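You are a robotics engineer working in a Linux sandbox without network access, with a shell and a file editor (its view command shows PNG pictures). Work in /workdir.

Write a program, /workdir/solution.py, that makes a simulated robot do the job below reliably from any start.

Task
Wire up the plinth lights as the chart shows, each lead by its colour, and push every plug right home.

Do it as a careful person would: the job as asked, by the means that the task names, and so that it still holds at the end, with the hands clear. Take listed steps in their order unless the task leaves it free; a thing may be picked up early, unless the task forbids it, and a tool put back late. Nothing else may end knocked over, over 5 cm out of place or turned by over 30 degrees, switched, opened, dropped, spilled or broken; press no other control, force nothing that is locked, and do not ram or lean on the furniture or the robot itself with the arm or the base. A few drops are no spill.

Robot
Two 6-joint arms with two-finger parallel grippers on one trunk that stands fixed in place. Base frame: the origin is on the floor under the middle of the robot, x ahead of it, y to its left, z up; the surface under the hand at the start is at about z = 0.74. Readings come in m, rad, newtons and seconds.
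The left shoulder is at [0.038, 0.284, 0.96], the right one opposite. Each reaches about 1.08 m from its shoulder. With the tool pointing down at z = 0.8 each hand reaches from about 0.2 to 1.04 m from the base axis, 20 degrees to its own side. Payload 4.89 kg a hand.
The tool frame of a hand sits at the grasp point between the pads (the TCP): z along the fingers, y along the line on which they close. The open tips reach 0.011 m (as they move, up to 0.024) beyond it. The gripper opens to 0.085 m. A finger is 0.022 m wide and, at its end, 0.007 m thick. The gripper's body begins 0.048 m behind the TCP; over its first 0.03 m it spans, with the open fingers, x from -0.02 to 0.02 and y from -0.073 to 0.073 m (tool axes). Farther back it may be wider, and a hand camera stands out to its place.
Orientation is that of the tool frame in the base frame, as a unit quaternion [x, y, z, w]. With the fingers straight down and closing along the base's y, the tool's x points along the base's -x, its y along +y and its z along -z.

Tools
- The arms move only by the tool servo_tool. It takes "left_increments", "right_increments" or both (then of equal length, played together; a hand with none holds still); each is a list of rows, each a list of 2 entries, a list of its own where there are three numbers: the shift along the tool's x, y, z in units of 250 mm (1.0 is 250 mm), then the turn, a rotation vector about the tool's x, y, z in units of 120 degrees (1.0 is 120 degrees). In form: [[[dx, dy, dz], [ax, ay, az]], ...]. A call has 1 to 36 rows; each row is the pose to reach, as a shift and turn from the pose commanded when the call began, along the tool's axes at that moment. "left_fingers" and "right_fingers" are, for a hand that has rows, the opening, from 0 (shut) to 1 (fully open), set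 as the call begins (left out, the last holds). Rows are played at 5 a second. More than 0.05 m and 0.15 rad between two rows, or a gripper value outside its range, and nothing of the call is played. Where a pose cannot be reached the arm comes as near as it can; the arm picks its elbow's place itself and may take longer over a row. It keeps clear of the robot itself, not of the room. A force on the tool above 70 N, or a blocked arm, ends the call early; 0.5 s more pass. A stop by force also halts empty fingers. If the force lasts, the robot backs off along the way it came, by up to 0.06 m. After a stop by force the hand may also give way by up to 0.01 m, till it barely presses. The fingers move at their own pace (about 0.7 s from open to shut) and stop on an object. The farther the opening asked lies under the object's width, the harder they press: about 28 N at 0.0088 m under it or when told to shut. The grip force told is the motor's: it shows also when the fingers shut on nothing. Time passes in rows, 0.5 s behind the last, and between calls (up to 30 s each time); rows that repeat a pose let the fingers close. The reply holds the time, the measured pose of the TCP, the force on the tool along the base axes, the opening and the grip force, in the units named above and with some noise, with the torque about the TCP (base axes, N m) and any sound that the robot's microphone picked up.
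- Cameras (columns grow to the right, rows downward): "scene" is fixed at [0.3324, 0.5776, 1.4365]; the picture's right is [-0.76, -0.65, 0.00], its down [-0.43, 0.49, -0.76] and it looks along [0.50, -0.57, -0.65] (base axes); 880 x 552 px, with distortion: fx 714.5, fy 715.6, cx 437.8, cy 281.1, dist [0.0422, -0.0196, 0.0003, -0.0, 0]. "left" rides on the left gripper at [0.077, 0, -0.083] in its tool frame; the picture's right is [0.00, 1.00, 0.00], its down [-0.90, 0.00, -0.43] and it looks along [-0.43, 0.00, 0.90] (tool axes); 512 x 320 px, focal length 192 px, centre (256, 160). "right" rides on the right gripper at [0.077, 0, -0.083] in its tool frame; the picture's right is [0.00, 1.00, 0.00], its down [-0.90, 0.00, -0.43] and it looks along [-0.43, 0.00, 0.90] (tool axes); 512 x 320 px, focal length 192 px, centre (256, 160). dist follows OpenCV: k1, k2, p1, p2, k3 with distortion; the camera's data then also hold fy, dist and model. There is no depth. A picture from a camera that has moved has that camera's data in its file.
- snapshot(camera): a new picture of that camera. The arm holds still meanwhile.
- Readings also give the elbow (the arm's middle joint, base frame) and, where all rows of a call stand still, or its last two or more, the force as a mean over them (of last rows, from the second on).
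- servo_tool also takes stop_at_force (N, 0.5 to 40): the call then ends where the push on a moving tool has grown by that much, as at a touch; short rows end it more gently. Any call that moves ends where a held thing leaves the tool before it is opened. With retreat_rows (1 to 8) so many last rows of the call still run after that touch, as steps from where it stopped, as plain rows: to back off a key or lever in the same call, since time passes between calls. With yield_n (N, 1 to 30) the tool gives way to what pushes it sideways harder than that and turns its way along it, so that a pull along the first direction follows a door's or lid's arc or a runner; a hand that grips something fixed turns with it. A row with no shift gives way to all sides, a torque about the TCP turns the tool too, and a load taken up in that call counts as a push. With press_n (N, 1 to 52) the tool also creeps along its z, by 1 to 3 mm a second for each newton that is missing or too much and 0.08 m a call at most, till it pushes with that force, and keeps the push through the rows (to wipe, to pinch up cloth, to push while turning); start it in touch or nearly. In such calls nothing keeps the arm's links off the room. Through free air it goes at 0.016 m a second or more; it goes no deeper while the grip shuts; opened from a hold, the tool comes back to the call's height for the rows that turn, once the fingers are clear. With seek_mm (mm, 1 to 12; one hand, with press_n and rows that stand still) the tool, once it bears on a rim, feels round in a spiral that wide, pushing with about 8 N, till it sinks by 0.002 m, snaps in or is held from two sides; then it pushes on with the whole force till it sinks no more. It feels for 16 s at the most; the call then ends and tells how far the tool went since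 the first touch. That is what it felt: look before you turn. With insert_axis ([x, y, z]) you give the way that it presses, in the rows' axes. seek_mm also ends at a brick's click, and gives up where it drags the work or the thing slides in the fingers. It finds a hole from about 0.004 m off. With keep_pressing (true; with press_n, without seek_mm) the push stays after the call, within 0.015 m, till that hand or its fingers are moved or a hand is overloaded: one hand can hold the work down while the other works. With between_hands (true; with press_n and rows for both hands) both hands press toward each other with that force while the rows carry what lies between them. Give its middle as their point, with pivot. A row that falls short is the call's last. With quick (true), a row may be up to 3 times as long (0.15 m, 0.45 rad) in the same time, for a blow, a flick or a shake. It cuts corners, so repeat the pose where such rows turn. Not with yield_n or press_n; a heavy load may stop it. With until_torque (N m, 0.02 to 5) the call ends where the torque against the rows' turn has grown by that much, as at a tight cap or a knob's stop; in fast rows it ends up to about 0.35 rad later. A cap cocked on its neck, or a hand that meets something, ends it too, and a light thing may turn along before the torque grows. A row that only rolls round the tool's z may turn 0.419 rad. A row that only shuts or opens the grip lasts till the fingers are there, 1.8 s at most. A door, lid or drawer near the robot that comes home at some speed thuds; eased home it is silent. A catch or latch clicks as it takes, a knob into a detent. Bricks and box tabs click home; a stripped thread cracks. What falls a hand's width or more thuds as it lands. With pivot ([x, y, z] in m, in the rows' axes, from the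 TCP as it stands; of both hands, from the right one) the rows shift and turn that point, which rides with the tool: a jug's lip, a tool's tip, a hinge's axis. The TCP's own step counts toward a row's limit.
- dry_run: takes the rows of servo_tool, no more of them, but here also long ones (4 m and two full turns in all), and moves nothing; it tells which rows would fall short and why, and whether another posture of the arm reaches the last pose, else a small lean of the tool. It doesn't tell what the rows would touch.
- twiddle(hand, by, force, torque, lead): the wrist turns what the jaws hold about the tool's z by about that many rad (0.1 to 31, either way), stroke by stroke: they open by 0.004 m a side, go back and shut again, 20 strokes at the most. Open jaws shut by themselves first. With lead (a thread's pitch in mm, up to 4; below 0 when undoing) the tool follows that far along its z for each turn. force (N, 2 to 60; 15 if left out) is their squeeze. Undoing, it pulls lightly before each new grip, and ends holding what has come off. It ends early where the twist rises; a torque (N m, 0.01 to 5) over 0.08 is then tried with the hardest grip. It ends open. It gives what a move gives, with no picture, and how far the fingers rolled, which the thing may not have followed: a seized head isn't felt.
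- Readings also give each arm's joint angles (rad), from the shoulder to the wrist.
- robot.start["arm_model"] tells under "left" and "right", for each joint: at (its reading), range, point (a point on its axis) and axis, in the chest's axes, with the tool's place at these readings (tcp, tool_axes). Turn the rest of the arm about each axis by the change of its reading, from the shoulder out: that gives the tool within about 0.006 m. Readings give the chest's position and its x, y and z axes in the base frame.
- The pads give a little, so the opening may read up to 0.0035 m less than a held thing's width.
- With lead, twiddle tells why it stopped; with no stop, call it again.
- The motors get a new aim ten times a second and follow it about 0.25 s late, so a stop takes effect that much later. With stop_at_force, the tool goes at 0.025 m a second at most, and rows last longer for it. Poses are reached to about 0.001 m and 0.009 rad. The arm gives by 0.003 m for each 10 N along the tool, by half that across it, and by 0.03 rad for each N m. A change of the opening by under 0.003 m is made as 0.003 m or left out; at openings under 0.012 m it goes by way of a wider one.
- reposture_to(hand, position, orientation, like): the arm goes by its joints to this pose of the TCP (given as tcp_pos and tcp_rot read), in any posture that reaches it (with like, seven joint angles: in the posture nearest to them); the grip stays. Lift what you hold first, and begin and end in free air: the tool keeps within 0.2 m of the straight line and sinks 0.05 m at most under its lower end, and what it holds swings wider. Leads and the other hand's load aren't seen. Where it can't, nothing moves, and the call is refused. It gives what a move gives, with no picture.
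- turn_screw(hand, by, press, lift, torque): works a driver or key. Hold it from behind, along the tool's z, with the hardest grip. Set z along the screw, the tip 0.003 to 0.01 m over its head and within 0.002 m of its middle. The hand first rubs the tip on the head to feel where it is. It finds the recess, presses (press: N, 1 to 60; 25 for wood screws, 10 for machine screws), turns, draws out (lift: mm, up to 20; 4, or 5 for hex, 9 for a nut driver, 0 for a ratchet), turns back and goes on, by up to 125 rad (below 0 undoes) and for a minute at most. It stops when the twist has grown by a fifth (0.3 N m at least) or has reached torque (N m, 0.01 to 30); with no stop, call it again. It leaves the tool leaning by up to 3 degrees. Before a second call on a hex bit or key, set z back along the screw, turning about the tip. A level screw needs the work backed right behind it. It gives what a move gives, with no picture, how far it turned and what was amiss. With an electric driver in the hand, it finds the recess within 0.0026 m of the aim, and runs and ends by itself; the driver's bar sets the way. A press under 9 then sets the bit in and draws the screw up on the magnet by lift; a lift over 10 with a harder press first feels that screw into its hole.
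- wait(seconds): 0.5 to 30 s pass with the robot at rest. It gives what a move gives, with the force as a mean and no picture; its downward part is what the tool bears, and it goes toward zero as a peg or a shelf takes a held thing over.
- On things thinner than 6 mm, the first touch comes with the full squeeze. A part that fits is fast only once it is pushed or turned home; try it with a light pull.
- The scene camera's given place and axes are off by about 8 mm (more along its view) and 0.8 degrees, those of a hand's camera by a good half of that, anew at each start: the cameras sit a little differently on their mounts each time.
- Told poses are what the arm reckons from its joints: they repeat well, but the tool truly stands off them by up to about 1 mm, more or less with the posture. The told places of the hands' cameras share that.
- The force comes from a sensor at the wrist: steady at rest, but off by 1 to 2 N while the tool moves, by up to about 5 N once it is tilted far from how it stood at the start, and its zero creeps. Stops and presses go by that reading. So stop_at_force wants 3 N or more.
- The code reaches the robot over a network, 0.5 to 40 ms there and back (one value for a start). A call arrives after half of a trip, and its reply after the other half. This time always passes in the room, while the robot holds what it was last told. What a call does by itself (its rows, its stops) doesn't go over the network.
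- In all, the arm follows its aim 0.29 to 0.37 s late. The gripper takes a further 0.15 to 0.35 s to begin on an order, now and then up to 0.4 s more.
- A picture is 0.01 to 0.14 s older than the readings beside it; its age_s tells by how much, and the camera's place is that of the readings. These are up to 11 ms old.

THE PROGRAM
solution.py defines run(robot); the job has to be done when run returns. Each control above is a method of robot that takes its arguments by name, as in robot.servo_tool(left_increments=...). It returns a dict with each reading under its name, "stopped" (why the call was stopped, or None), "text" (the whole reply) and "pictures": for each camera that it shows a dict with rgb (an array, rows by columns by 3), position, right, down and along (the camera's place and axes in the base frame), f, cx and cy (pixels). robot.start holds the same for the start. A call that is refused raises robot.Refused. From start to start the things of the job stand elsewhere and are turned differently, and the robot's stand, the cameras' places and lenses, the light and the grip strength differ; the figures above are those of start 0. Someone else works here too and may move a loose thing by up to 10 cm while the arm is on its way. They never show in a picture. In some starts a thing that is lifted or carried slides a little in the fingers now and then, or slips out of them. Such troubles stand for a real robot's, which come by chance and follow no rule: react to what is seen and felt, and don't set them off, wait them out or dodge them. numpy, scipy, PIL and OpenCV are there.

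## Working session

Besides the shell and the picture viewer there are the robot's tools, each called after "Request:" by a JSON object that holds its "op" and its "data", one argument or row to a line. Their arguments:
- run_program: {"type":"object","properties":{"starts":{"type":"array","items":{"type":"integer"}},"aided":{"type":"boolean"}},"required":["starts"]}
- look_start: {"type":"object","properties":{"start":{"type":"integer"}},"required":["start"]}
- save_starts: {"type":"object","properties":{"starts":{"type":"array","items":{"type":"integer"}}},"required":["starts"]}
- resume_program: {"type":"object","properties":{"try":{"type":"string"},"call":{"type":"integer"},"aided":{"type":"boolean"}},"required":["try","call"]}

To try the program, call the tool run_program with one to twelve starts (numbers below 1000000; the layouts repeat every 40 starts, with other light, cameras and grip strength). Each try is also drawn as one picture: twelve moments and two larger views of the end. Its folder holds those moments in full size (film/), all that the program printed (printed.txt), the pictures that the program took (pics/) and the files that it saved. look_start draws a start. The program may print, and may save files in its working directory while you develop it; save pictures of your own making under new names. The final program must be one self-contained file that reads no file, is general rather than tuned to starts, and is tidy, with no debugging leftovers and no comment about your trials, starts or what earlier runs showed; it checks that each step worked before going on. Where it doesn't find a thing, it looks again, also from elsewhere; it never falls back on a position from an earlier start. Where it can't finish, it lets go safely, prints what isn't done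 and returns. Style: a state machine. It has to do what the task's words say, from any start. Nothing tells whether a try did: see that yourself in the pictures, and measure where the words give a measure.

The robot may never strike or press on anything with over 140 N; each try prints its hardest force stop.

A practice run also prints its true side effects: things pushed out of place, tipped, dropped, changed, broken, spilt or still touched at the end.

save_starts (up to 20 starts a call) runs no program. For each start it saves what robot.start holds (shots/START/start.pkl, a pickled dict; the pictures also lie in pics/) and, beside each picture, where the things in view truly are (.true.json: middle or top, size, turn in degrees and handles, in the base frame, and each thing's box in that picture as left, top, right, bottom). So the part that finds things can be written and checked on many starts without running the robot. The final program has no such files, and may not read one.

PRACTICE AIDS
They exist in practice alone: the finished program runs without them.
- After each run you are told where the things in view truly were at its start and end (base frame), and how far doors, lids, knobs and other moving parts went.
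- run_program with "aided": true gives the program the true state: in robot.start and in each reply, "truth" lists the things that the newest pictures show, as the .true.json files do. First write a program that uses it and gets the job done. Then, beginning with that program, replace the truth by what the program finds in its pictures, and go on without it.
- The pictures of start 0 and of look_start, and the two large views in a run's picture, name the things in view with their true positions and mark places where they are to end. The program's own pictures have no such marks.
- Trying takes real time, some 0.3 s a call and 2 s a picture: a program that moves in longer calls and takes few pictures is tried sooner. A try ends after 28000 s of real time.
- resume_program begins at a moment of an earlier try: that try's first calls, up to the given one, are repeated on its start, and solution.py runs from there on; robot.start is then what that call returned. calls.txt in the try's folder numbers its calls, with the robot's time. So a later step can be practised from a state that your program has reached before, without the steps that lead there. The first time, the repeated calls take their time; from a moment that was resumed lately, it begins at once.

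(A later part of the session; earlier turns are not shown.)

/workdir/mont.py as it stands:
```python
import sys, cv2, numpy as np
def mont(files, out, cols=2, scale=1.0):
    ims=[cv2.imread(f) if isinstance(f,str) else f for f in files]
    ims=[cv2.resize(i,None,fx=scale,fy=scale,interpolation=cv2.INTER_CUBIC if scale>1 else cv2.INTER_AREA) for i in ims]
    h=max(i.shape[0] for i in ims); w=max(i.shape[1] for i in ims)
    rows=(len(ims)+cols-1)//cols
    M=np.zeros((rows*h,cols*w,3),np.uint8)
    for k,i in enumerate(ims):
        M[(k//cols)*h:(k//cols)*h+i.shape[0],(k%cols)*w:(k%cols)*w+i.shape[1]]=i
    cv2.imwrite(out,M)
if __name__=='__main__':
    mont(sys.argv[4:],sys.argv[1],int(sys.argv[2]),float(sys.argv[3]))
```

Request:
{"op": "run_program", "data": {
  "starts": [0],
  "aided": true
}}

```text
start 0: the program ran to its end; ended at 38 s after 34 calls; force stops 0; side effects: none; picture: runs/003_start0/film.png
truly, at the start (base frame, m): black lead middle [0.629, 0.1, 0.744]; black plug middle [0.745, 0.123, 0.746], turned -98.0 degrees; black plug middle [0.72, 0.023, 0.747], turned -112.0 degrees; white lead middle [0.707, 0.292, 0.743]; white plug middle [0.783, 0.36, 0.746], turned -69.0 degrees; white plug middle [0.809, 0.293, 0.746], turned -69.0 degrees; yellow lead middle [0.711, -0.127, 0.743]; yellow plug middle [0.805, -0.104, 0.746], turned -91.0 degrees; yellow plug middle [0.804, -0.176, 0.746], turned -91.0 degrees; red lead middle [0.699, 0.027, 0.743]; red plug middle [0.801, 0.066, 0.746], turned -95.0 degrees; red plug middle [0.809, -0.009, 0.746], turned -89.0 degrees; blue lead middle [0.679, -0.354, 0.743]; blue plug middle [0.778, -0.344, 0.746], turned -106.0 degrees; blue plug middle [0.758, -0.414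, 0.746], turned -106.0 degrees; green lead middle [0.618, -0.166, 0.743]
truly, at the end (base frame, m): black lead middle [0.629, 0.1, 0.744]; black plug middle [0.745, 0.123, 0.746], turned -98.0 degrees; black plug middle [0.72, 0.023, 0.747], turned -112.0 degrees; white lead middle [0.707, 0.292, 0.743]; yellow lead middle [0.711, -0.127, 0.743]; yellow plug middle [0.805, -0.104, 0.746], turned -91.0 degrees; yellow plug middle [0.804, -0.176, 0.746], turned -91.0 degrees; red lead middle [0.699, 0.027, 0.743]; red plug middle [0.801, 0.066, 0.746], turned -95.0 degrees; red plug middle [0.809, -0.009, 0.746], turned -89.0 degrees; blue lead middle [0.679, -0.354, 0.743]; blue plug middle [0.778, -0.344, 0.746], turned -106.0 degrees; blue plug middle [0.758, -0.414, 0.746], turned -106.0 degrees; green lead middle [0.618, -0.166, 0.743]; green plug middle [0.717, -0.178, 0.746], turned -118.0 degrees; green plug middle [0.683, -0.242, 0.746], turned -118.0 degrees
[0.0, 1.0, 0.0, 0.0]
left_ft_force: [0.4, -0.2, -0.3]
left_torque: [0.03, 0.04, 0.0]
left_grip_width: 0.0852
left_grip_force: 0.0
left_joint angles: [0.159, 0.175, 0.0, 1.503, 1.679, 1.571, 0.161]
left_elbow: [0.132, 0.4009, 1.3791]
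right_tcp_pos: [0.5491, -0.4997, 0.9997]
right_tcp_rot: [0.0, 1.0, 0.001, 0.0]
right_ft_force: [0.4, 0.4, 0.0]
right_torque: [-0.05, 0.07, 0.0]
right_grip_width: 0.0852
right_grip_force: 0.1
right_joint angles: [-0.435, 0.03, 0.0, 1.915, 1.944, 1.569, -0.436]
right_elbow: [0.074, -0.419, 1.385]
right joints allow a turn about the tool's z of: [3.491, -2.618]
chest position: [0.0, -0.0, 0.9598]
chest axes: [[1.0, -0.0001, 0.0], [0.0001, 1.0, 0.0], [0.0, 0.0, 1.0]]
move left [0.76 0.25 0.95] -> [0.7605, 0.2504, 0.9499] [0.0, 1.0, 0.0, 0.0] None [] 4.2 1.46
taken dict_keys(['stopped', 'text', 'taken', 'truth', 'pictures'])
move left [0.83 0.3  0.81] -> [0.8296, 0.2998, 0.8102] [0.0, 0.98, -0.003, 0.199] None [] 6.0 1.25
move left [0.83 0.2  0.81] -> [0.8302, 0.1998, 0.8092] [0.001, 0.98, 0.004, 0.199] None [] 7.5 0.96
move left [0.83 0.1  0.81] -> [0.83, 0.0991, 0.8103] [0.0, 0.98, -0.001, 0.198] None [] 8.9 1.14
move left [0.83 0.   0.81] -> [0.8299, 0.0007, 0.8102] [-0.001, 0.98, 0.002, 0.199] None [] 10.3 1.07
move left [0.8   0.293 0.8  ] -> [0.8002, 0.2935, 0.799] [-0.181, 0.984, -0.003, -0.001] None [] 12.7 1.81
move left [0.8   0.066 0.8  ] -> [0.7995, 0.065, 0.7993] [0.001, 1.0, 0.003, 0.0] None [] 14.9 1.55
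move left [0.6 0.5 1. ] -> [0.6008, 0.5021, 0.9985] [0.001, 1.0, -0.002, 0.0] None [] 18.3 2.54
move right [ 0.76 -0.2   0.95] -> [0.7595, -0.2013, 0.95] [0.0, 1.0, 0.0, 0.0] None [] 21.9 3.13
move right [ 0.83 -0.05  0.81] -> [0.8304, -0.0492, 0.8102] [0.002, 0.98, 0.0, 0.198] None [] 24.8 2.2
move right [ 0.83 -0.15  0.81] -> [0.83, -0.1499, 0.81] [-0.002, 0.98, 0.0, 0.198] None [] 26.2 1.14
move right [ 0.83 -0.25  0.81] -> [0.8305, -0.2499, 0.8096] [0.001, 0.98, 0.001, 0.199] None [] 27.6 1.07
move right [ 0.83 -0.35  0.81] -> [0.8302, -0.3503, 0.8109] [0.001, 0.98, 0.001, 0.199] None [] 29.0 1.11
move right [ 0.8   -0.104  0.79 ] -> [0.7993, -0.1037, 0.7878] [-0.002, 1.0, -0.003, 0.001] None [] 31.2 1.61
move right [ 0.8   -0.104  0.79 ] -> [0.8001, -0.1048, 0.79] [-0.001, 1.0, 0.002, -0.002] None [] 32.8 1.07
move right [ 0.8  -0.14  0.81] -> [0.7979, -0.1361, 0.8083] [0.001, 0.965, 0.0, -0.262] None [] 34.6 1.49
move right [ 0.55 -0.5   1.  ] -> [0.5492, -0.4993, 1.0002] [0.003, 1.0, 0.0, 0.0] None [] 38.2 2.95
```

```bash
cd /workdir; ls runs/003_start0 runs/003_start0/pics; cat runs/003_start0/calls.txt | head -8; python3 mont.py v/a.png 2 1.8 runs/003_start0/pics/00[1-6]_*.png
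```

```text
runs/003_start0:
calls.txt
film
film.png
pics
printed.txt
snap001.pkl
snap002.pkl
snap003.pkl
snap004.pkl
snap005.pkl
snap006.pkl
snap007.pkl
snap008.pkl
snap009.pkl
snap010.pkl
snap011.pkl
snap012.pkl
snap013.pkl
snap014.pkl
snap015.pkl
snap016.pkl
solution.py

runs/003_start0/pics:
000_left.json
000_left.png
000_right.json
000_right.png
000_scene.json
000_scene.png
003_left.json
003_left.png
006_left.json
006_left.png
008_left.json
008_left.png
010_left.json
010_left.png
012_left.json
012_left.png
015_left.json
015_left.png
017_left.json
017_left.png
021_right.json
021_right.png
024_right.json
024_right.png
026_right.json
026_right.png
028_right.json
028_right.png
030_right.json
030_right.png
033_right.json
033_right.png
035_right.json
035_right.png
037_right.json
037_right.png
040_scene.json
040_scene.png
1 2.2 s servo_tool
2 4.2 s servo_tool
3 4.2 s snapshot
4 6.0 s servo_tool
5 6.0 s snapshot
6 7.5 s servo_tool
7 7.5 s snapshot
8 8.9 s servo_tool
```

```bash
cd /workdir; P=runs/003_start0/pics; python3 mont.py v/a.png 2 1.8 $P/{003,006,008,010,015,017}_left.png; python3 mont.py v/b.png 2 1.8 $P/{024,026,030,033,035,037}_right.png
```

```text
(no output)
```

View /workdir/v/a.png

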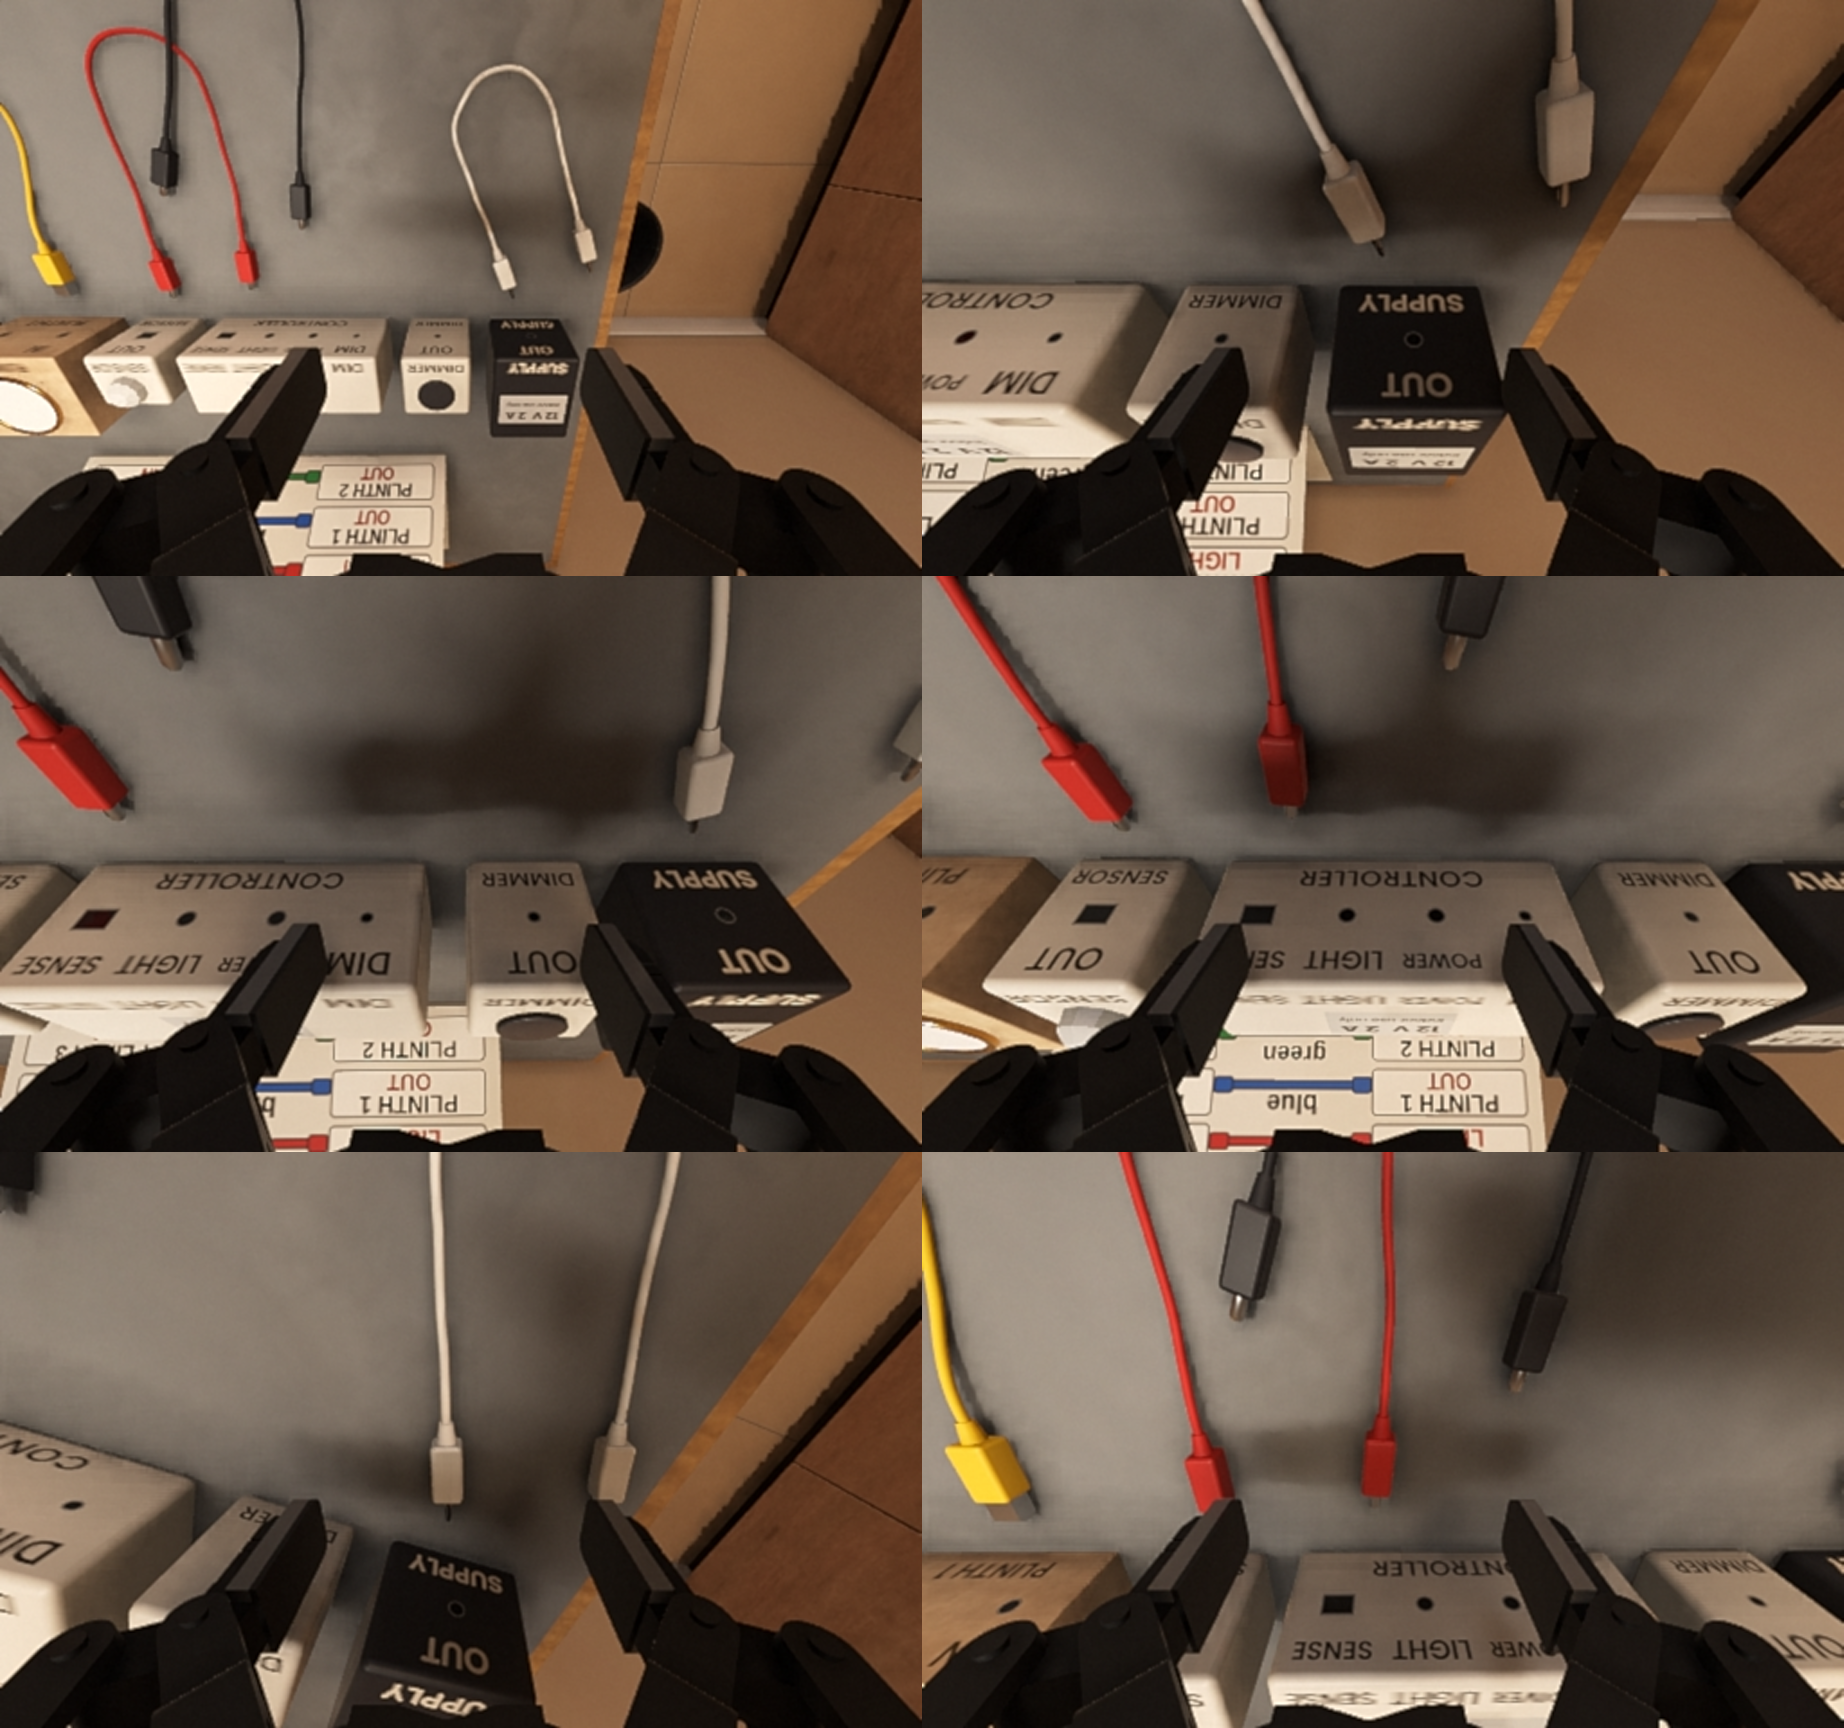

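View /workdir/v/b.png

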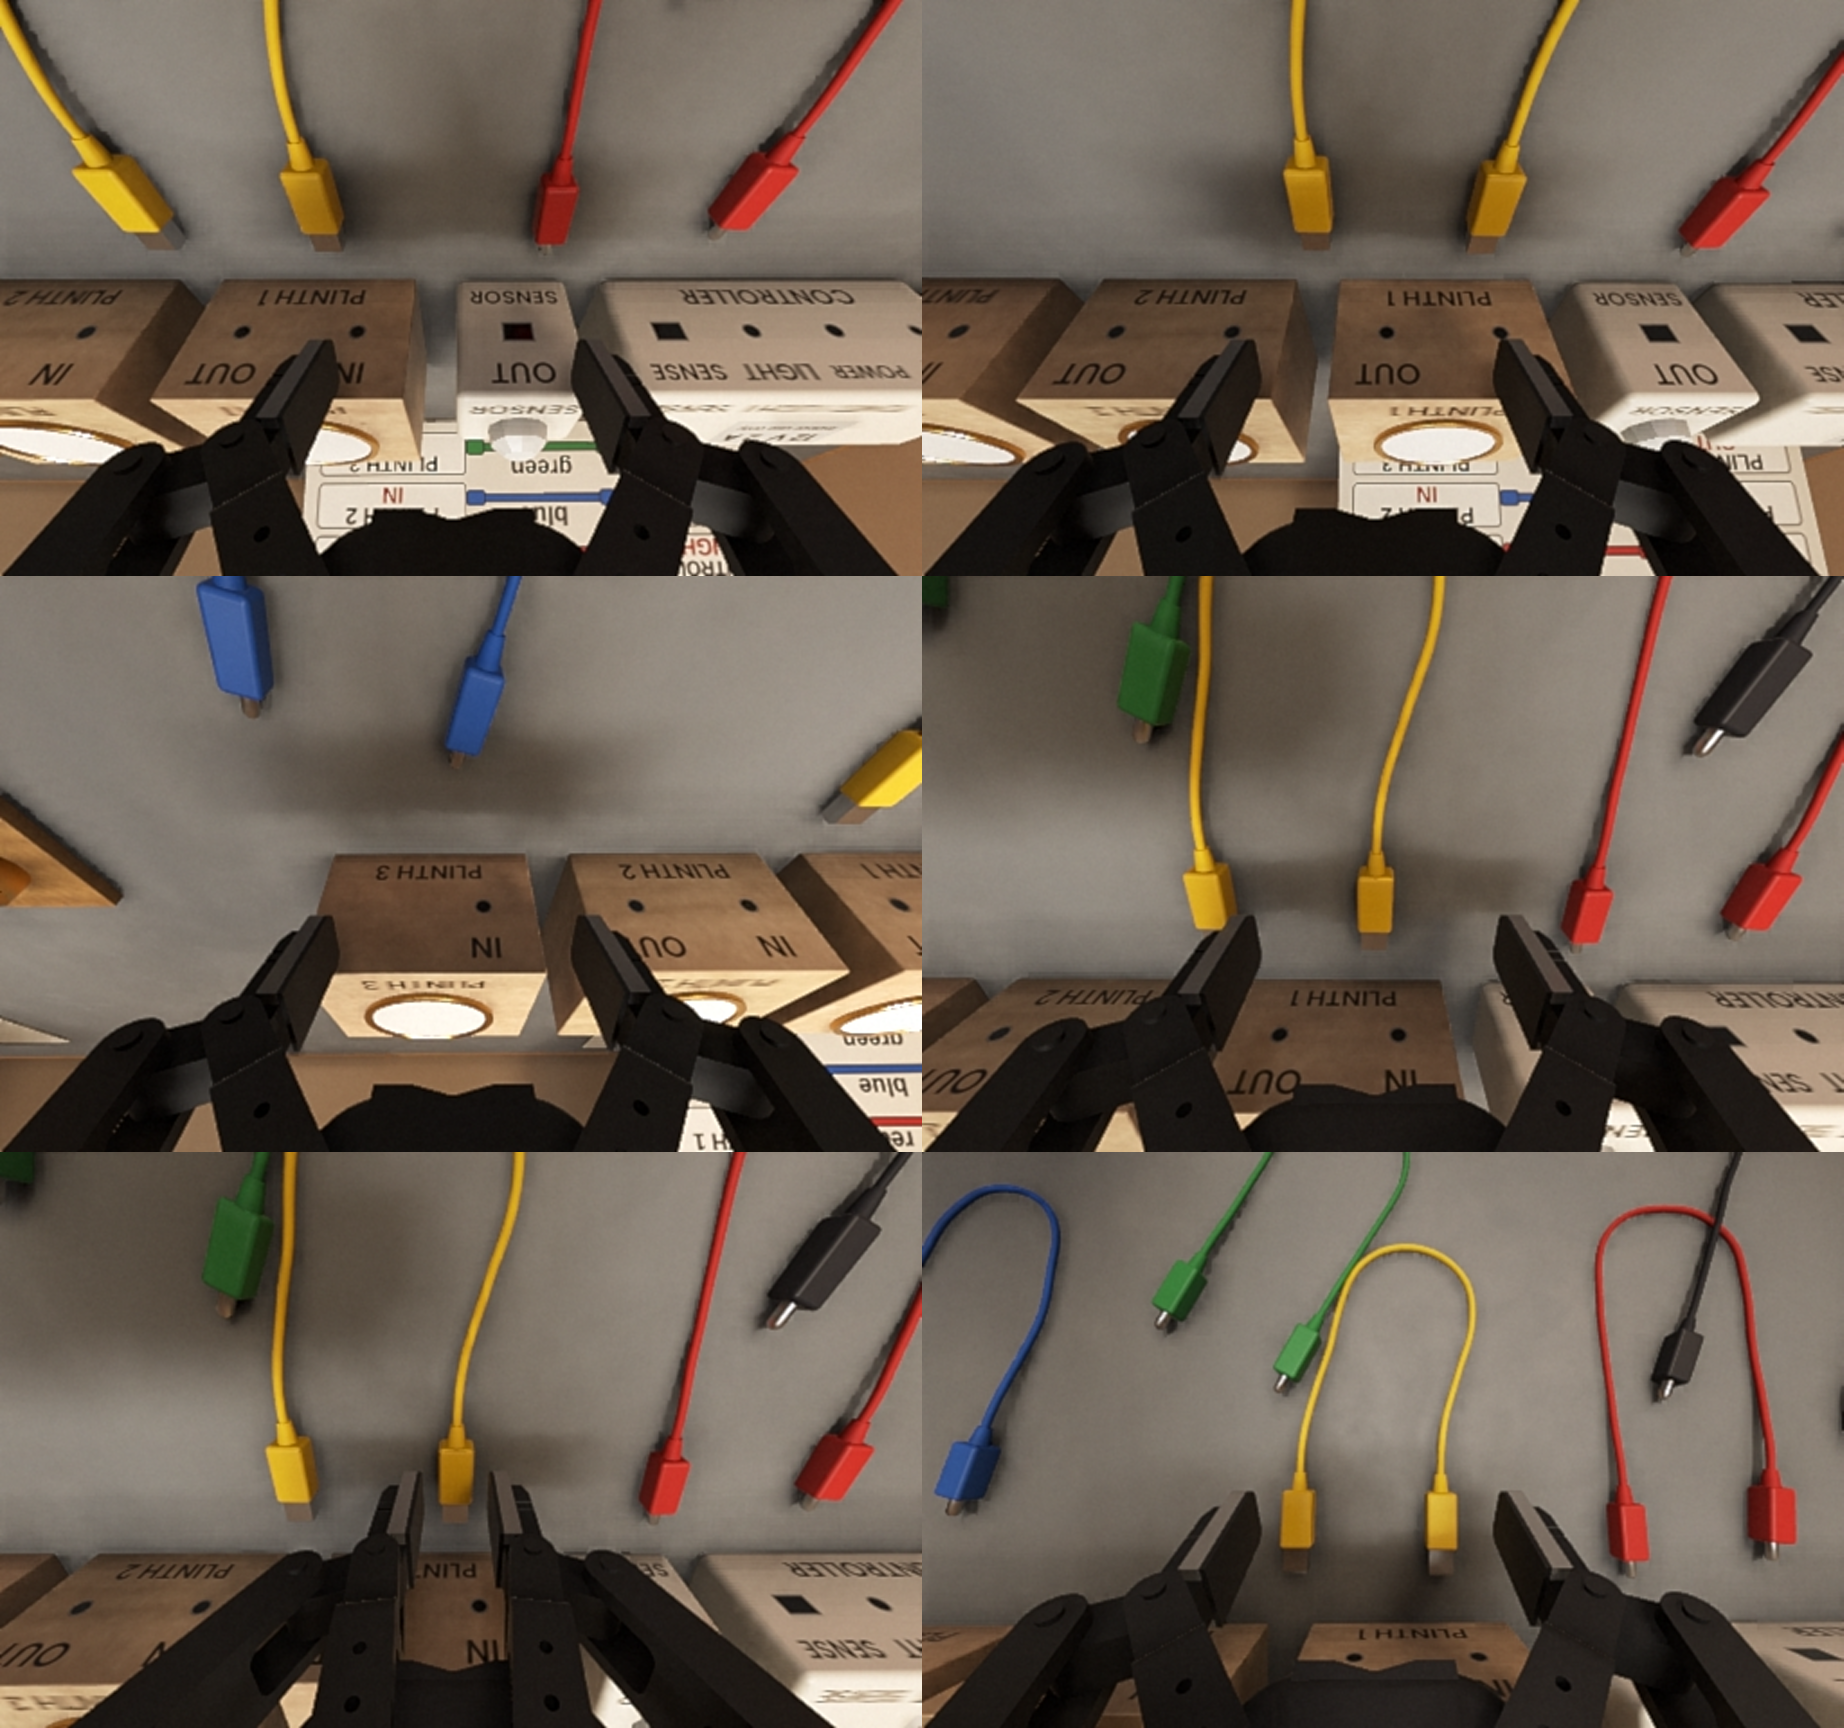

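```bash
cd /workdir; cat > dev.py <<'E'
import json, cv2, numpy as np, glob, pickle
from scipy.spatial.transform import Rotation as Rot
def load(png):
    j=json.load(open(png[:-4]+'.json'))
    j={k:(np.array(v) if isinstance(v,list) else v) for k,v in j.items()}
    j['rgb']=cv2.imread(png)[:,:,::-1].copy()
    return j
def proj(c,P):
    d=np.asarray(P)-c['position']
    z=d@c['along']
    x=d@c['right']/z; y=d@c['down']/z
    if 'dist' in c:
        k=c['dist']; r2=x*x+y*y; s=1+k[0]*r2+k[1]*r2*r2
        x,y=x*s,y*s
    return np.stack([c['cx']+c['f']*x,c['cy']+c.get('fy',c['f'])*y],-1)
def ray(c,u,v):
    return c['along']+c['right']*(u-c['cx'])/c['f']+c['down']*(v-c['cy'])/c['f']
def hit(c,u,v,ax,val):
    r=ray(c,u,v); return c['position']+r*(val-c['position'][ax])/r[ax]
E
python3 - <<'E'
from dev import *
P='runs/003_start0/pics/'
for n in ['006_left','008_left','010_left','012_left','024_right','026_right','028_right','030_right']:
    c=load(P+n+'.png'); print(n,c['f'],c['position'])
    g=cv2.cvtColor(c['rgb'],cv2.COLOR_RGB2GRAY)
    e=hit(c,256,158 if 'left' in n else 155,2,0.74); 
    bh=cv2.morphologyEx(g,cv2.MORPH_CLOSE,np.ones((21,21),np.uint8))
    m=(g<0.5*bh).astype(np.uint8)
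    k,l,st,ce=cv2.connectedComponentsWithStats(m)
    for i in range(1,k):
        if 178<ce[i][1]<194 and st[i][4]>12: print('   ',ce[i].round(1),st[i][2:],hit(c,*ce[i],0,e[0]).round(4))
E
```

```text
006_left 192.4 [0.7267 0.3006 0.8563]
    [122.6 188.9] [ 32  65 734] [0.8548 0.1951 0.7732]
    [ 23.7 186.9] [11  7 46] [0.8548 0.1158 0.7717]
    [ 73.2 187.2] [ 7  5 23] [0.8548 0.1553 0.7719]
    [272.7 188.3] [ 8  7 35] [0.8548 0.3132 0.7722]
    [165.7 187.6] [ 6  4 20] [0.8548 0.2287 0.7719]
008_left 192.4 [0.7267 0.1998 0.855 ]
    [ 21.6 187.1] [ 47  59 528] [0.8536 0.0164 0.7694]
    [334.1 183.7] [ 7 18 40] [0.8536 0.2624 0.768 ]
    [240.4 185.5] [ 2  9 13] [0.8536 0.188  0.7692]
    [ 52.4 190.5] [ 24  10 172] [0.8536 0.0427 0.7727]
    [103. 190.] [ 9  7 49] [0.8536 0.0817 0.7725]
    [153.1 189.8] [ 9  7 48] [0.8536 0.1205 0.7727]
    [203.5 189.4] [ 6  5 23] [0.8536 0.1595 0.7726]
    [296.2 189. ] [ 6  5 24] [0.8536 0.2316 0.7727]
    [402.6 188. ] [ 8  5 24] [0.8536 0.3148 0.7725]
010_left 192.4 [0.7268 0.0998 0.8565]
    [156.8 186.5] [ 7 16 33] [0.8548 0.0207 0.7709]
    [ 95.8 187.6] [ 22  10 168] [ 0.8548 -0.0271  0.7722]
    [  2.3 186. ] [ 6  6 25] [ 0.8548 -0.1022  0.7711]
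    [235.6 187.9] [ 9  7 48] [0.8548 0.0834 0.772 ]
    [285.2 188.1] [ 9  7 50] [0.8548 0.1225 0.772 ]
    [334.6 188.5] [ 6  4 21] [0.8548 0.1614 0.7721]
    [426.8 188.9] [ 7  5 20] [0.8548 0.2338 0.7722]
012_left 192.4 [7.269e-01 8.000e-04 8.561e-01]
    [ 27.9 180.2] [ 36  47 437] [ 0.8552 -0.1844  0.7643]
    [489.5 181.3] [ 45  54 659] [0.8552 0.1911 0.7657]
    [ 60.3 188. ] [10  7 42] [ 0.8552 -0.153   0.7718]
    [128.8 187.9] [ 9  7 43] [ 0.8552 -0.0992  0.7717]
    [224.4 188.5] [ 18  10 170] [ 0.8552 -0.0237  0.7724]
    [314.3 188.5] [ 19  10 167] [0.8552 0.0472 0.7724]
    [363.5 188.2] [10  7 45] [0.8552 0.0861 0.7721]
    [412.5 188. ] [10  7 46] [0.8552 0.1249 0.772 ]
    [461.1 188. ] [ 7  5 22] [0.8552 0.1634 0.7721]
024_right 192.4 [ 0.7273 -0.0493  0.8568]
    [ 97.2 182.7] [ 28  53 380] [ 0.8517 -0.1747  0.7696]
    [371.3 183.8] [ 19  10 146] [0.8517 0.0399 0.7709]
    [134.2 184. ] [ 9  7 37] [ 0.8517 -0.145   0.7709]
    [198.1 183.8] [ 7  7 37] [ 0.8517 -0.0951  0.7708]
    [287.3 184. ] [ 17   9 142] [ 0.8517 -0.0254  0.7711]
    [417.2 183.5] [ 9  6 38] [0.8517 0.0757 0.7707]
    [463.2 183.4] [ 9  6 36] [0.8517 0.1114 0.7706]
    [508.6 183.1] [ 6  5 17] [0.8517 0.1467 0.7704]
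    [ 47.6 184.3] [10  6 35] [ 0.8517 -0.2128  0.7711]
026_right 192.4 [ 0.7268 -0.1506  0.8564]
    [ 19.8 183.7] [10  6 40] [ 0.851  -0.3327  0.7715]
    [107.5 183.9] [ 8  7 37] [ 0.851  -0.2651  0.7714]
    [171.8 184.1] [ 8  7 40] [ 0.851  -0.2154  0.7713]
    [409.1 185. ] [ 21   9 140] [ 0.851  -0.031   0.7713]
    [491. 185.] [ 23   9 135] [0.851  0.0332 0.771 ]
    [ 71.2 191.2] [14 17 33] [ 0.851  -0.2888  0.7781]
    [257.8 184.4] [ 8  6 38] [ 0.851  -0.1487  0.7713]
    [358.1 191.6] [ 8  6 14] [ 0.851  -0.0729  0.7774]
028_right 192.4 [ 0.7272 -0.2499  0.8559]
    [475.6 180.2] [ 43  56 659] [ 0.8516 -0.0772  0.7677]
    [294.4 184. ] [ 8  7 43] [ 0.8516 -0.2203  0.7709]
    [379.6 183.6] [ 8  6 34] [ 0.8516 -0.1541  0.7708]
    [442.4 183.5] [ 9  6 35] [ 0.8516 -0.1053  0.7707]
    [144.7 184.6] [ 8  6 38] [ 0.8516 -0.3366  0.7711]
    [230.7 184.4] [ 8  6 38] [ 0.8516 -0.2698  0.7711]
030_right 192.4 [ 0.7268 -0.3504  0.857 ]
    [268.2 183.3] [ 8  6 36] [ 0.8522 -0.341   0.7705]
    [352.9 182.7] [ 8  6 34] [ 0.8522 -0.2743  0.7701]
    [415.5 182.5] [ 8  6 34] [ 0.8522 -0.2251  0.7701]
    [499.4 182.3] [10  6 35] [ 0.8522 -0.1592  0.7701]
```

```bash
cd /workdir; cat > base.py <<'E'
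import numpy as np, pickle, time
from scipy.spatial.transform import Rotation as Rot

DOWN = np.array([[-1.,0,0],[0,1,0],[0,0,-1]])
def orient(yaw=0., pitch=0., roll=0.):
    return Rot.from_euler('z',yaw).as_matrix() @ Rot.from_euler('x',roll).as_matrix() @ Rot.from_euler('y',-pitch).as_matrix() @ DOWN

class B:
    def __init__(s, robot):
        s.r=robot; s.last=robot.start; s.n=0
    def pose(s,h):
        return np.array(s.last[h+'_tcp_pos']), Rot.from_quat(s.last[h+'_tcp_rot']).as_matrix()
    def move(s,h,p,R,step=0.04,fingers=None,hold=1,**kw):
        p0,R0=s.pose(h)
        d=R0.T@(np.array(p)-p0); rv=Rot.from_matrix(R0.T@R).as_rotvec()
        n=int(max(1,np.ceil(np.linalg.norm(d)/step),np.ceil(np.linalg.norm(rv)/0.12)))
        rows=[[list(d*k/n/0.25),list(rv*k/n/np.radians(120))] for k in range(1,n+1)]
        rows+=[rows[-1]]*hold
        a={h+'_increments':rows}
        if fingers is not None: a[h+'_fingers']=fingers
        t=time.time()
        s.last=s.r.servo_tool(**a,**kw)
        L=s.last
        print('move',h,np.round(p,4),'->',L[h+'_tcp_pos'],L[h+'_tcp_rot'],L[h+'_ft_force'],L[h+'_torque'],L[h+'_grip_width'],L[h+'_grip_force'],L['stopped'],L['time_s'],round(time.time()-t,2))
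    def snap(s,c):
        r=s.r.snapshot(camera=c)
        s.n+=1
        pickle.dump((c,r['pictures'][c],{k:v for k,v in s.last.items() if k not in('pictures','truth')}),open(f'snap{s.n:03d}.pkl','wb'))
        return r
E
cat base.py > solution.py; cat >> solution.py <<'E'
def run(robot):
    b=B(robot)
    b.move('right',[0.55,-0.5,1.0],orient())
    for h,ys in (('left',[0.25,0.1,-0.05]),('right',[0.05,-0.12,-0.28])):
        b.move(h,[0.76,ys[0],0.95],orient())
        for y in ys:
            for (dx,dy,z,yaw,pitch,roll) in [(0.80,0,0.83,0,0.3,0),(0.82,0.0,0.83,0.6,0.3,0),(0.82,0,0.83,-0.6,0.3,0),(0.82,0,0.82,0,0.7,0),(0.78,0,0.81,0,0.0,0),(0.80,0,0.84,0,0.3,0.4),(0.80,0,0.84,0,0.3,-0.4)]:
                b.move(h,[dx,y,z],orient(yaw,pitch,roll),hold=3)
                b.snap(h)
        b.move(h,[0.6,0.5 if h=='left' else -0.5,1.0],orient(0,0))
E
```

```text
(no output)
```

Request:
{"op": "run_program", "data": {
  "starts": [0,40],
  "aided": true
}}

```text
start 0: the program ran to its end; ended at 119 s after 89 calls; force stops 0; side effects: none; picture: runs/004_start0/film.png
truly, at the start (base frame, m): black lead middle [0.629, 0.1, 0.744]; black plug middle [0.745, 0.123, 0.746], turned -98.0 degrees; black plug middle [0.72, 0.023, 0.747], turned -112.0 degrees; white lead middle [0.707, 0.292, 0.743]; white plug middle [0.783, 0.36, 0.746], turned -69.0 degrees; white plug middle [0.809, 0.293, 0.746], turned -69.0 degrees; yellow lead middle [0.711, -0.127, 0.743]; yellow plug middle [0.805, -0.104, 0.746], turned -91.0 degrees; yellow plug middle [0.804, -0.176, 0.746], turned -91.0 degrees; red lead middle [0.699, 0.027, 0.743]; red plug middle [0.801, 0.066, 0.746], turned -95.0 degrees; red plug middle [0.809, -0.009, 0.746],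 turned -89.0 degrees; blue lead middle [0.679, -0.354, 0.743]; blue plug middle [0.778, -0.344, 0.746], turned -106.0 degrees; blue plug middle [0.758, -0.414, 0.746], turned -106.0 degrees; green lead middle [0.618, -0.166, 0.743]
truly, at the end (base frame, m): black lead middle [0.629, 0.1, 0.744]; black plug middle [0.745, 0.123, 0.746], turned -98.0 degrees; black plug middle [0.72, 0.023, 0.747], turned -112.0 degrees; white lead middle [0.707, 0.292, 0.743]; yellow lead middle [0.711, -0.127, 0.743]; yellow plug middle [0.805, -0.104, 0.746], turned -91.0 degrees; yellow plug middle [0.804, -0.176, 0.746], turned -91.0 degrees; red lead middle [0.699, 0.027, 0.743]; red plug middle [0.801, 0.066, 0.746], turned -95.0 degrees; red plug middle [0.809, -0.009, 0.746], turned -89.0 degrees; blue lead middle [0.679, -0.354, 0.743]; blue plug middle [0.778, -0.344, 0.746], turned -106.0 degrees; blue plug middle [0.758, -0.414, 0.746], turned -106.0 degrees; green lead middle [0.618, -0.166, 0.743]; green plug middle [0.717, -0.178, 0.746], turned -118.0 degrees; green plug middle [0.683, -0.242, 0.746], turned -118.0 degrees
 0.145] [-1.0, 0.3, -0.5] [-0.02, -0.12, -0.05] 0.0852 0.1 None 78.6 1.52
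move right [0.8  0.05 0.84] -> [0.7999, 0.0499, 0.8403] [-0.028, 0.969, -0.196, 0.15] [-1.3, -0.5, 0.9] [0.1, -0.13, 0.08] 0.0852 0.1 None 81.2 1.89
move right [ 0.8  -0.12  0.83] -> [0.799, -0.1197, 0.8309] [0.001, 0.989, -0.003, 0.149] [-1.2, 0.3, -0.2] [-0.04, -0.17, 0.0] 0.0852 0.1 None 83.4 1.66
move right [ 0.82 -0.12  0.83] -> [0.8201, -0.12, 0.83] [-0.293, 0.945, 0.045, 0.142] [-1.0, 0.0, 0.3] [-0.01, -0.12, -0.01] 0.0852 0.0 None 85.8 1.66
move right [ 0.82 -0.12  0.83] -> [0.8198, -0.1203, 0.8299] [0.293, 0.944, -0.044, 0.144] [-0.9, -0.3, 0.3] [0.05, -0.11, 0.03] 0.0852 0.1 None 89.2 2.52
move right [ 0.82 -0.12  0.82] -> [0.8204, -0.1198, 0.8198] [0.001, 0.94, 0.0, 0.342] [-2.5, -0.3, 0.6] [0.01, -0.19, 0.03] 0.0852 0.1 None 91.6 1.66
move right [ 0.78 -0.12  0.81] -> [0.78, -0.1197, 0.8096] [-0.003, 1.0, 0.002, 0.002] [0.8, -0.1, 0.0] [0.05, 0.1, 0.0] 0.0852 0.0 None 94.0 1.84
move right [ 0.8  -0.12  0.84] -> [0.7999, -0.1211, 0.8407] [0.031, 0.97, 0.194, 0.145] [-1.6, 0.4, -0.6] [-0.04, -0.22, -0.08] 0.0852 0.2 None 96.2 1.5
move right [ 0.8  -0.12  0.84] -> [0.8, -0.1189, 0.8395] [-0.031, 0.969, -0.196, 0.146] [-1.3, -0.2, 0.6] [0.06, -0.13, 0.08] 0.0852 0.0 None 98.9 1.84
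move right [ 0.8  -0.28  0.83] -> [0.7991, -0.2809, 0.8305] [0.002, 0.989, 0.001, 0.151] [-0.8, 0.4, 0.4] [-0.07, -0.07, 0.0] 0.0852 0.1 None 101.1 1.61
move right [ 0.82 -0.28  0.83] -> [0.8204, -0.2799, 0.8295] [-0.292, 0.945, 0.042, 0.143] [-0.8, 0.3, -0.3] [-0.03, -0.11, -0.02] 0.0852 0.1 None 103.5 1.67
move right [ 0.82 -0.28  0.83] -> [0.8199, -0.2796, 0.8299] [0.292, 0.945, -0.045, 0.14] [-0.2, -0.6, 0.4] [0.1, -0.01, 0.04] 0.0852 0.2 None 106.7 2.3
move right [ 0.82 -0.28  0.82] -> [0.8199, -0.2802, 0.8197] [0.0, 0.939, 0.0, 0.345] [-2.8, -0.3, 0.0] [0.01, -0.28, 0.03] 0.0852 0.1 None 109.3 1.94
move right [ 0.78 -0.28  0.81] -> [0.7804, -0.2796, 0.8101] [0.001, 1.0, 0.001, -0.001] [0.6, -0.4, 0.6] [0.08, 0.08, 0.02] 0.0852 0.0 None 111.7 1.61
move right [ 0.8  -0.28  0.84] -> [0.7997, -0.28, 0.8407] [0.028, 0.969, 0.197, 0.145] [-1.0, 0.8, -0.8] [-0.06, -0.14, -0.05] 0.0852 0.0 None 113.9 1.6
move right [ 0.8  -0.28  0.84] -> [0.8002, -0.2799, 0.8396] [-0.027, 0.969, -0.198, 0.148] [-1.6, -0.5, 0.5] [0.08, -0.17, 0.09] 0.0852 0.0 None 116.5 1.8
move right [ 0.6 -0.5  1. ] -> [0.6011, -0.5008, 1.0] [-0.003, 1.0, 0.002, -0.001] [0.9, 0.5, -0.3] [-0.07, 0.12, 0.02] 0.0852 0.1 None 119.1 1.88

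start 40: the program ran to its end; ended at 122 s after 89 calls; force stops 0; side effects: none; picture: runs/004_start40/film.png
truly, at the start (base frame, m): black lead middle [0.629, 0.1, 0.744]; black plug middle [0.745, 0.123, 0.746], turned -98.0 degrees; black plug middle [0.72, 0.023, 0.747], turned -112.0 degrees; white lead middle [0.707, 0.292, 0.743]; white plug middle [0.783, 0.36, 0.746], turned -69.0 degrees; white plug middle [0.809, 0.293, 0.746], turned -69.0 degrees; yellow lead middle [0.711, -0.127, 0.743]; yellow plug middle [0.805, -0.104, 0.746], turned -91.0 degrees; yellow plug middle [0.804, -0.176, 0.746], turned -91.0 degrees; red lead middle [0.699, 0.027, 0.743]; red plug middle [0.801, 0.066, 0.746], turned -95.0 degrees; red plug middle [0.809, -0.009, 0.746], turned -89.0 degrees; blue lead middle [0.679, -0.354, 0.743]; blue plug middle [0.778, -0.344, 0.746], turned -106.0 degrees; blue plug middle [0.758, -0.414, 0.746], turned -106.0 degrees; green lead middle [0.618, -0.166, 0.743]
truly, at the end (base frame, m): black lead middle [0.629, 0.1, 0.744]; black plug middle [0.745, 0.123, 0.746], turned -98.0 degrees; black plug middle [0.72, 0.023, 0.747], turned -112.0 degrees; white lead middle [0.707, 0.292, 0.743]; white plug middle [0.783, 0.36, 0.746], turned -69.0 degrees; white plug middle [0.809, 0.293, 0.746], turned -69.0 degrees; yellow lead middle [0.711, -0.127, 0.743]; yellow plug middle [0.805, -0.104, 0.746], turned -91.0 degrees; yellow plug middle [0.804, -0.176, 0.746], turned -91.0 degrees; red lead middle [0.699, 0.027, 0.743]; red plug middle [0.801, 0.066, 0.746], turned -95.0 degrees; red plug middle [0.809, -0.009, 0.746], turned -89.0 degrees; blue lead middle [0.679, -0.354, 0.743]; blue plug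 middle [0.778, -0.344, 0.746], turned -106.0 degrees; blue plug middle [0.758, -0.414, 0.746], turned -106.0 degrees; green lead middle [0.618, -0.166, 0.743]
.8, 0.0496, 0.8397] [0.03, 0.969, 0.198, 0.146] [0.8, 0.3, -0.6] [0.0, 0.08, 0.09] 0.0851 0.0 None 80.7 1.57
move right [0.8  0.05 0.84] -> [0.7992, 0.0505, 0.84] [-0.028, 0.969, -0.194, 0.148] [-0.4, 0.3, 0.6] [0.01, -0.06, 0.03] 0.0851 0.1 None 83.4 1.86
move right [ 0.8  -0.12  0.83] -> [0.8006, -0.1202, 0.8312] [-0.003, 0.989, 0.0, 0.15] [0.4, 0.4, -0.2] [-0.04, 0.06, 0.02] 0.0851 0.0 None 85.7 1.61
move right [ 0.82 -0.12  0.83] -> [0.8199, -0.1202, 0.8296] [-0.29, 0.945, 0.041, 0.142] [0.6, 0.2, -0.1] [0.0, 0.1, 0.06] 0.0851 0.0 None 87.9 1.56
move right [ 0.82 -0.12  0.83] -> [0.82, -0.1199, 0.8298] [0.291, 0.945, -0.043, 0.144] [0.4, 0.4, 0.1] [-0.04, 0.04, 0.02] 0.0851 0.1 None 91.2 2.48
move right [ 0.82 -0.12  0.82] -> [0.8202, -0.1203, 0.8201] [0.001, 0.94, 0.0, 0.34] [-0.1, 0.3, 0.5] [-0.04, 0.02, 0.05] 0.0851 0.0 None 93.7 1.79
move right [ 0.78 -0.12  0.81] -> [0.78, -0.1195, 0.81] [0.002, 1.0, 0.001, 0.0] [0.1, 0.3, 0.1] [-0.01, 0.01, 0.0] 0.0851 0.1 None 96.2 1.73
move right [ 0.8  -0.12  0.84] -> [0.7997, -0.1204, 0.84] [0.027, 0.97, 0.196, 0.144] [0.6, 0.3, -0.2] [0.0, 0.09, 0.07] 0.0851 0.0 None 98.4 1.77
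move right [ 0.8  -0.12  0.84] -> [0.8002, -0.1194, 0.8401] [-0.029, 0.969, -0.196, 0.147] [-0.2, 0.6, 1.0] [-0.03, 0.0, 0.01] 0.0851 0.2 None 101.1 1.85
move right [ 0.8  -0.28  0.83] -> [0.7998, -0.28, 0.8301] [0.002, 0.988, 0.0, 0.151] [0.5, 0.6, -0.1] [-0.08, 0.06, 0.02] 0.0851 0.1 None 103.4 1.54
move right [ 0.82 -0.28  0.83] -> [0.8197, -0.2803, 0.8298] [-0.293, 0.944, 0.042, 0.144] [0.1, -0.1, -0.5] [0.05, 0.0, 0.06] 0.0851 0.0 None 105.9 1.66
move right [ 0.82 -0.28  0.83] -> [0.8199, -0.28, 0.83] [0.292, 0.945, -0.041, 0.14] [0.0, 0.7, 0.4] [-0.07, 0.01, 0.0] 0.0851 0.0 None 109.3 2.47
move right [ 0.82 -0.28  0.82] -> [0.8204, -0.2801, 0.8197] [0.0, 0.939, -0.004, 0.344] [0.1, 0.1, 0.7] [-0.02, 0.06, 0.07] 0.0851 0.0 None 111.8 1.72
move right [ 0.78 -0.28  0.81] -> [0.7798, -0.2799, 0.8107] [0.0, 1.0, 0.002, -0.001] [0.1, 0.2, -0.2] [-0.01, 0.01, 0.01] 0.0851 0.1 None 114.3 1.75
move right [ 0.8  -0.28  0.84] -> [0.8006, -0.2801, 0.8404] [0.029, 0.969, 0.196, 0.144] [0.7, -0.1, -0.3] [0.04, 0.09, 0.09] 0.0851 0.0 None 116.6 1.61
move right [ 0.8  -0.28  0.84] -> [0.7999, -0.2799, 0.8395] [-0.031, 0.969, -0.195, 0.147] [-0.2, 1.0, 0.9] [-0.09, 0.0, 0.02] 0.0851 0.1 None 119.2 1.97
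move right [ 0.6 -0.5  1. ] -> [0.5986, -0.4987, 0.9997] [0.0, 1.0, -0.002, 0.002] [0.4, -0.1, 0.0] [0.01, 0.06, 0.01] 0.0851 0.0 None 121.9 1.85
```

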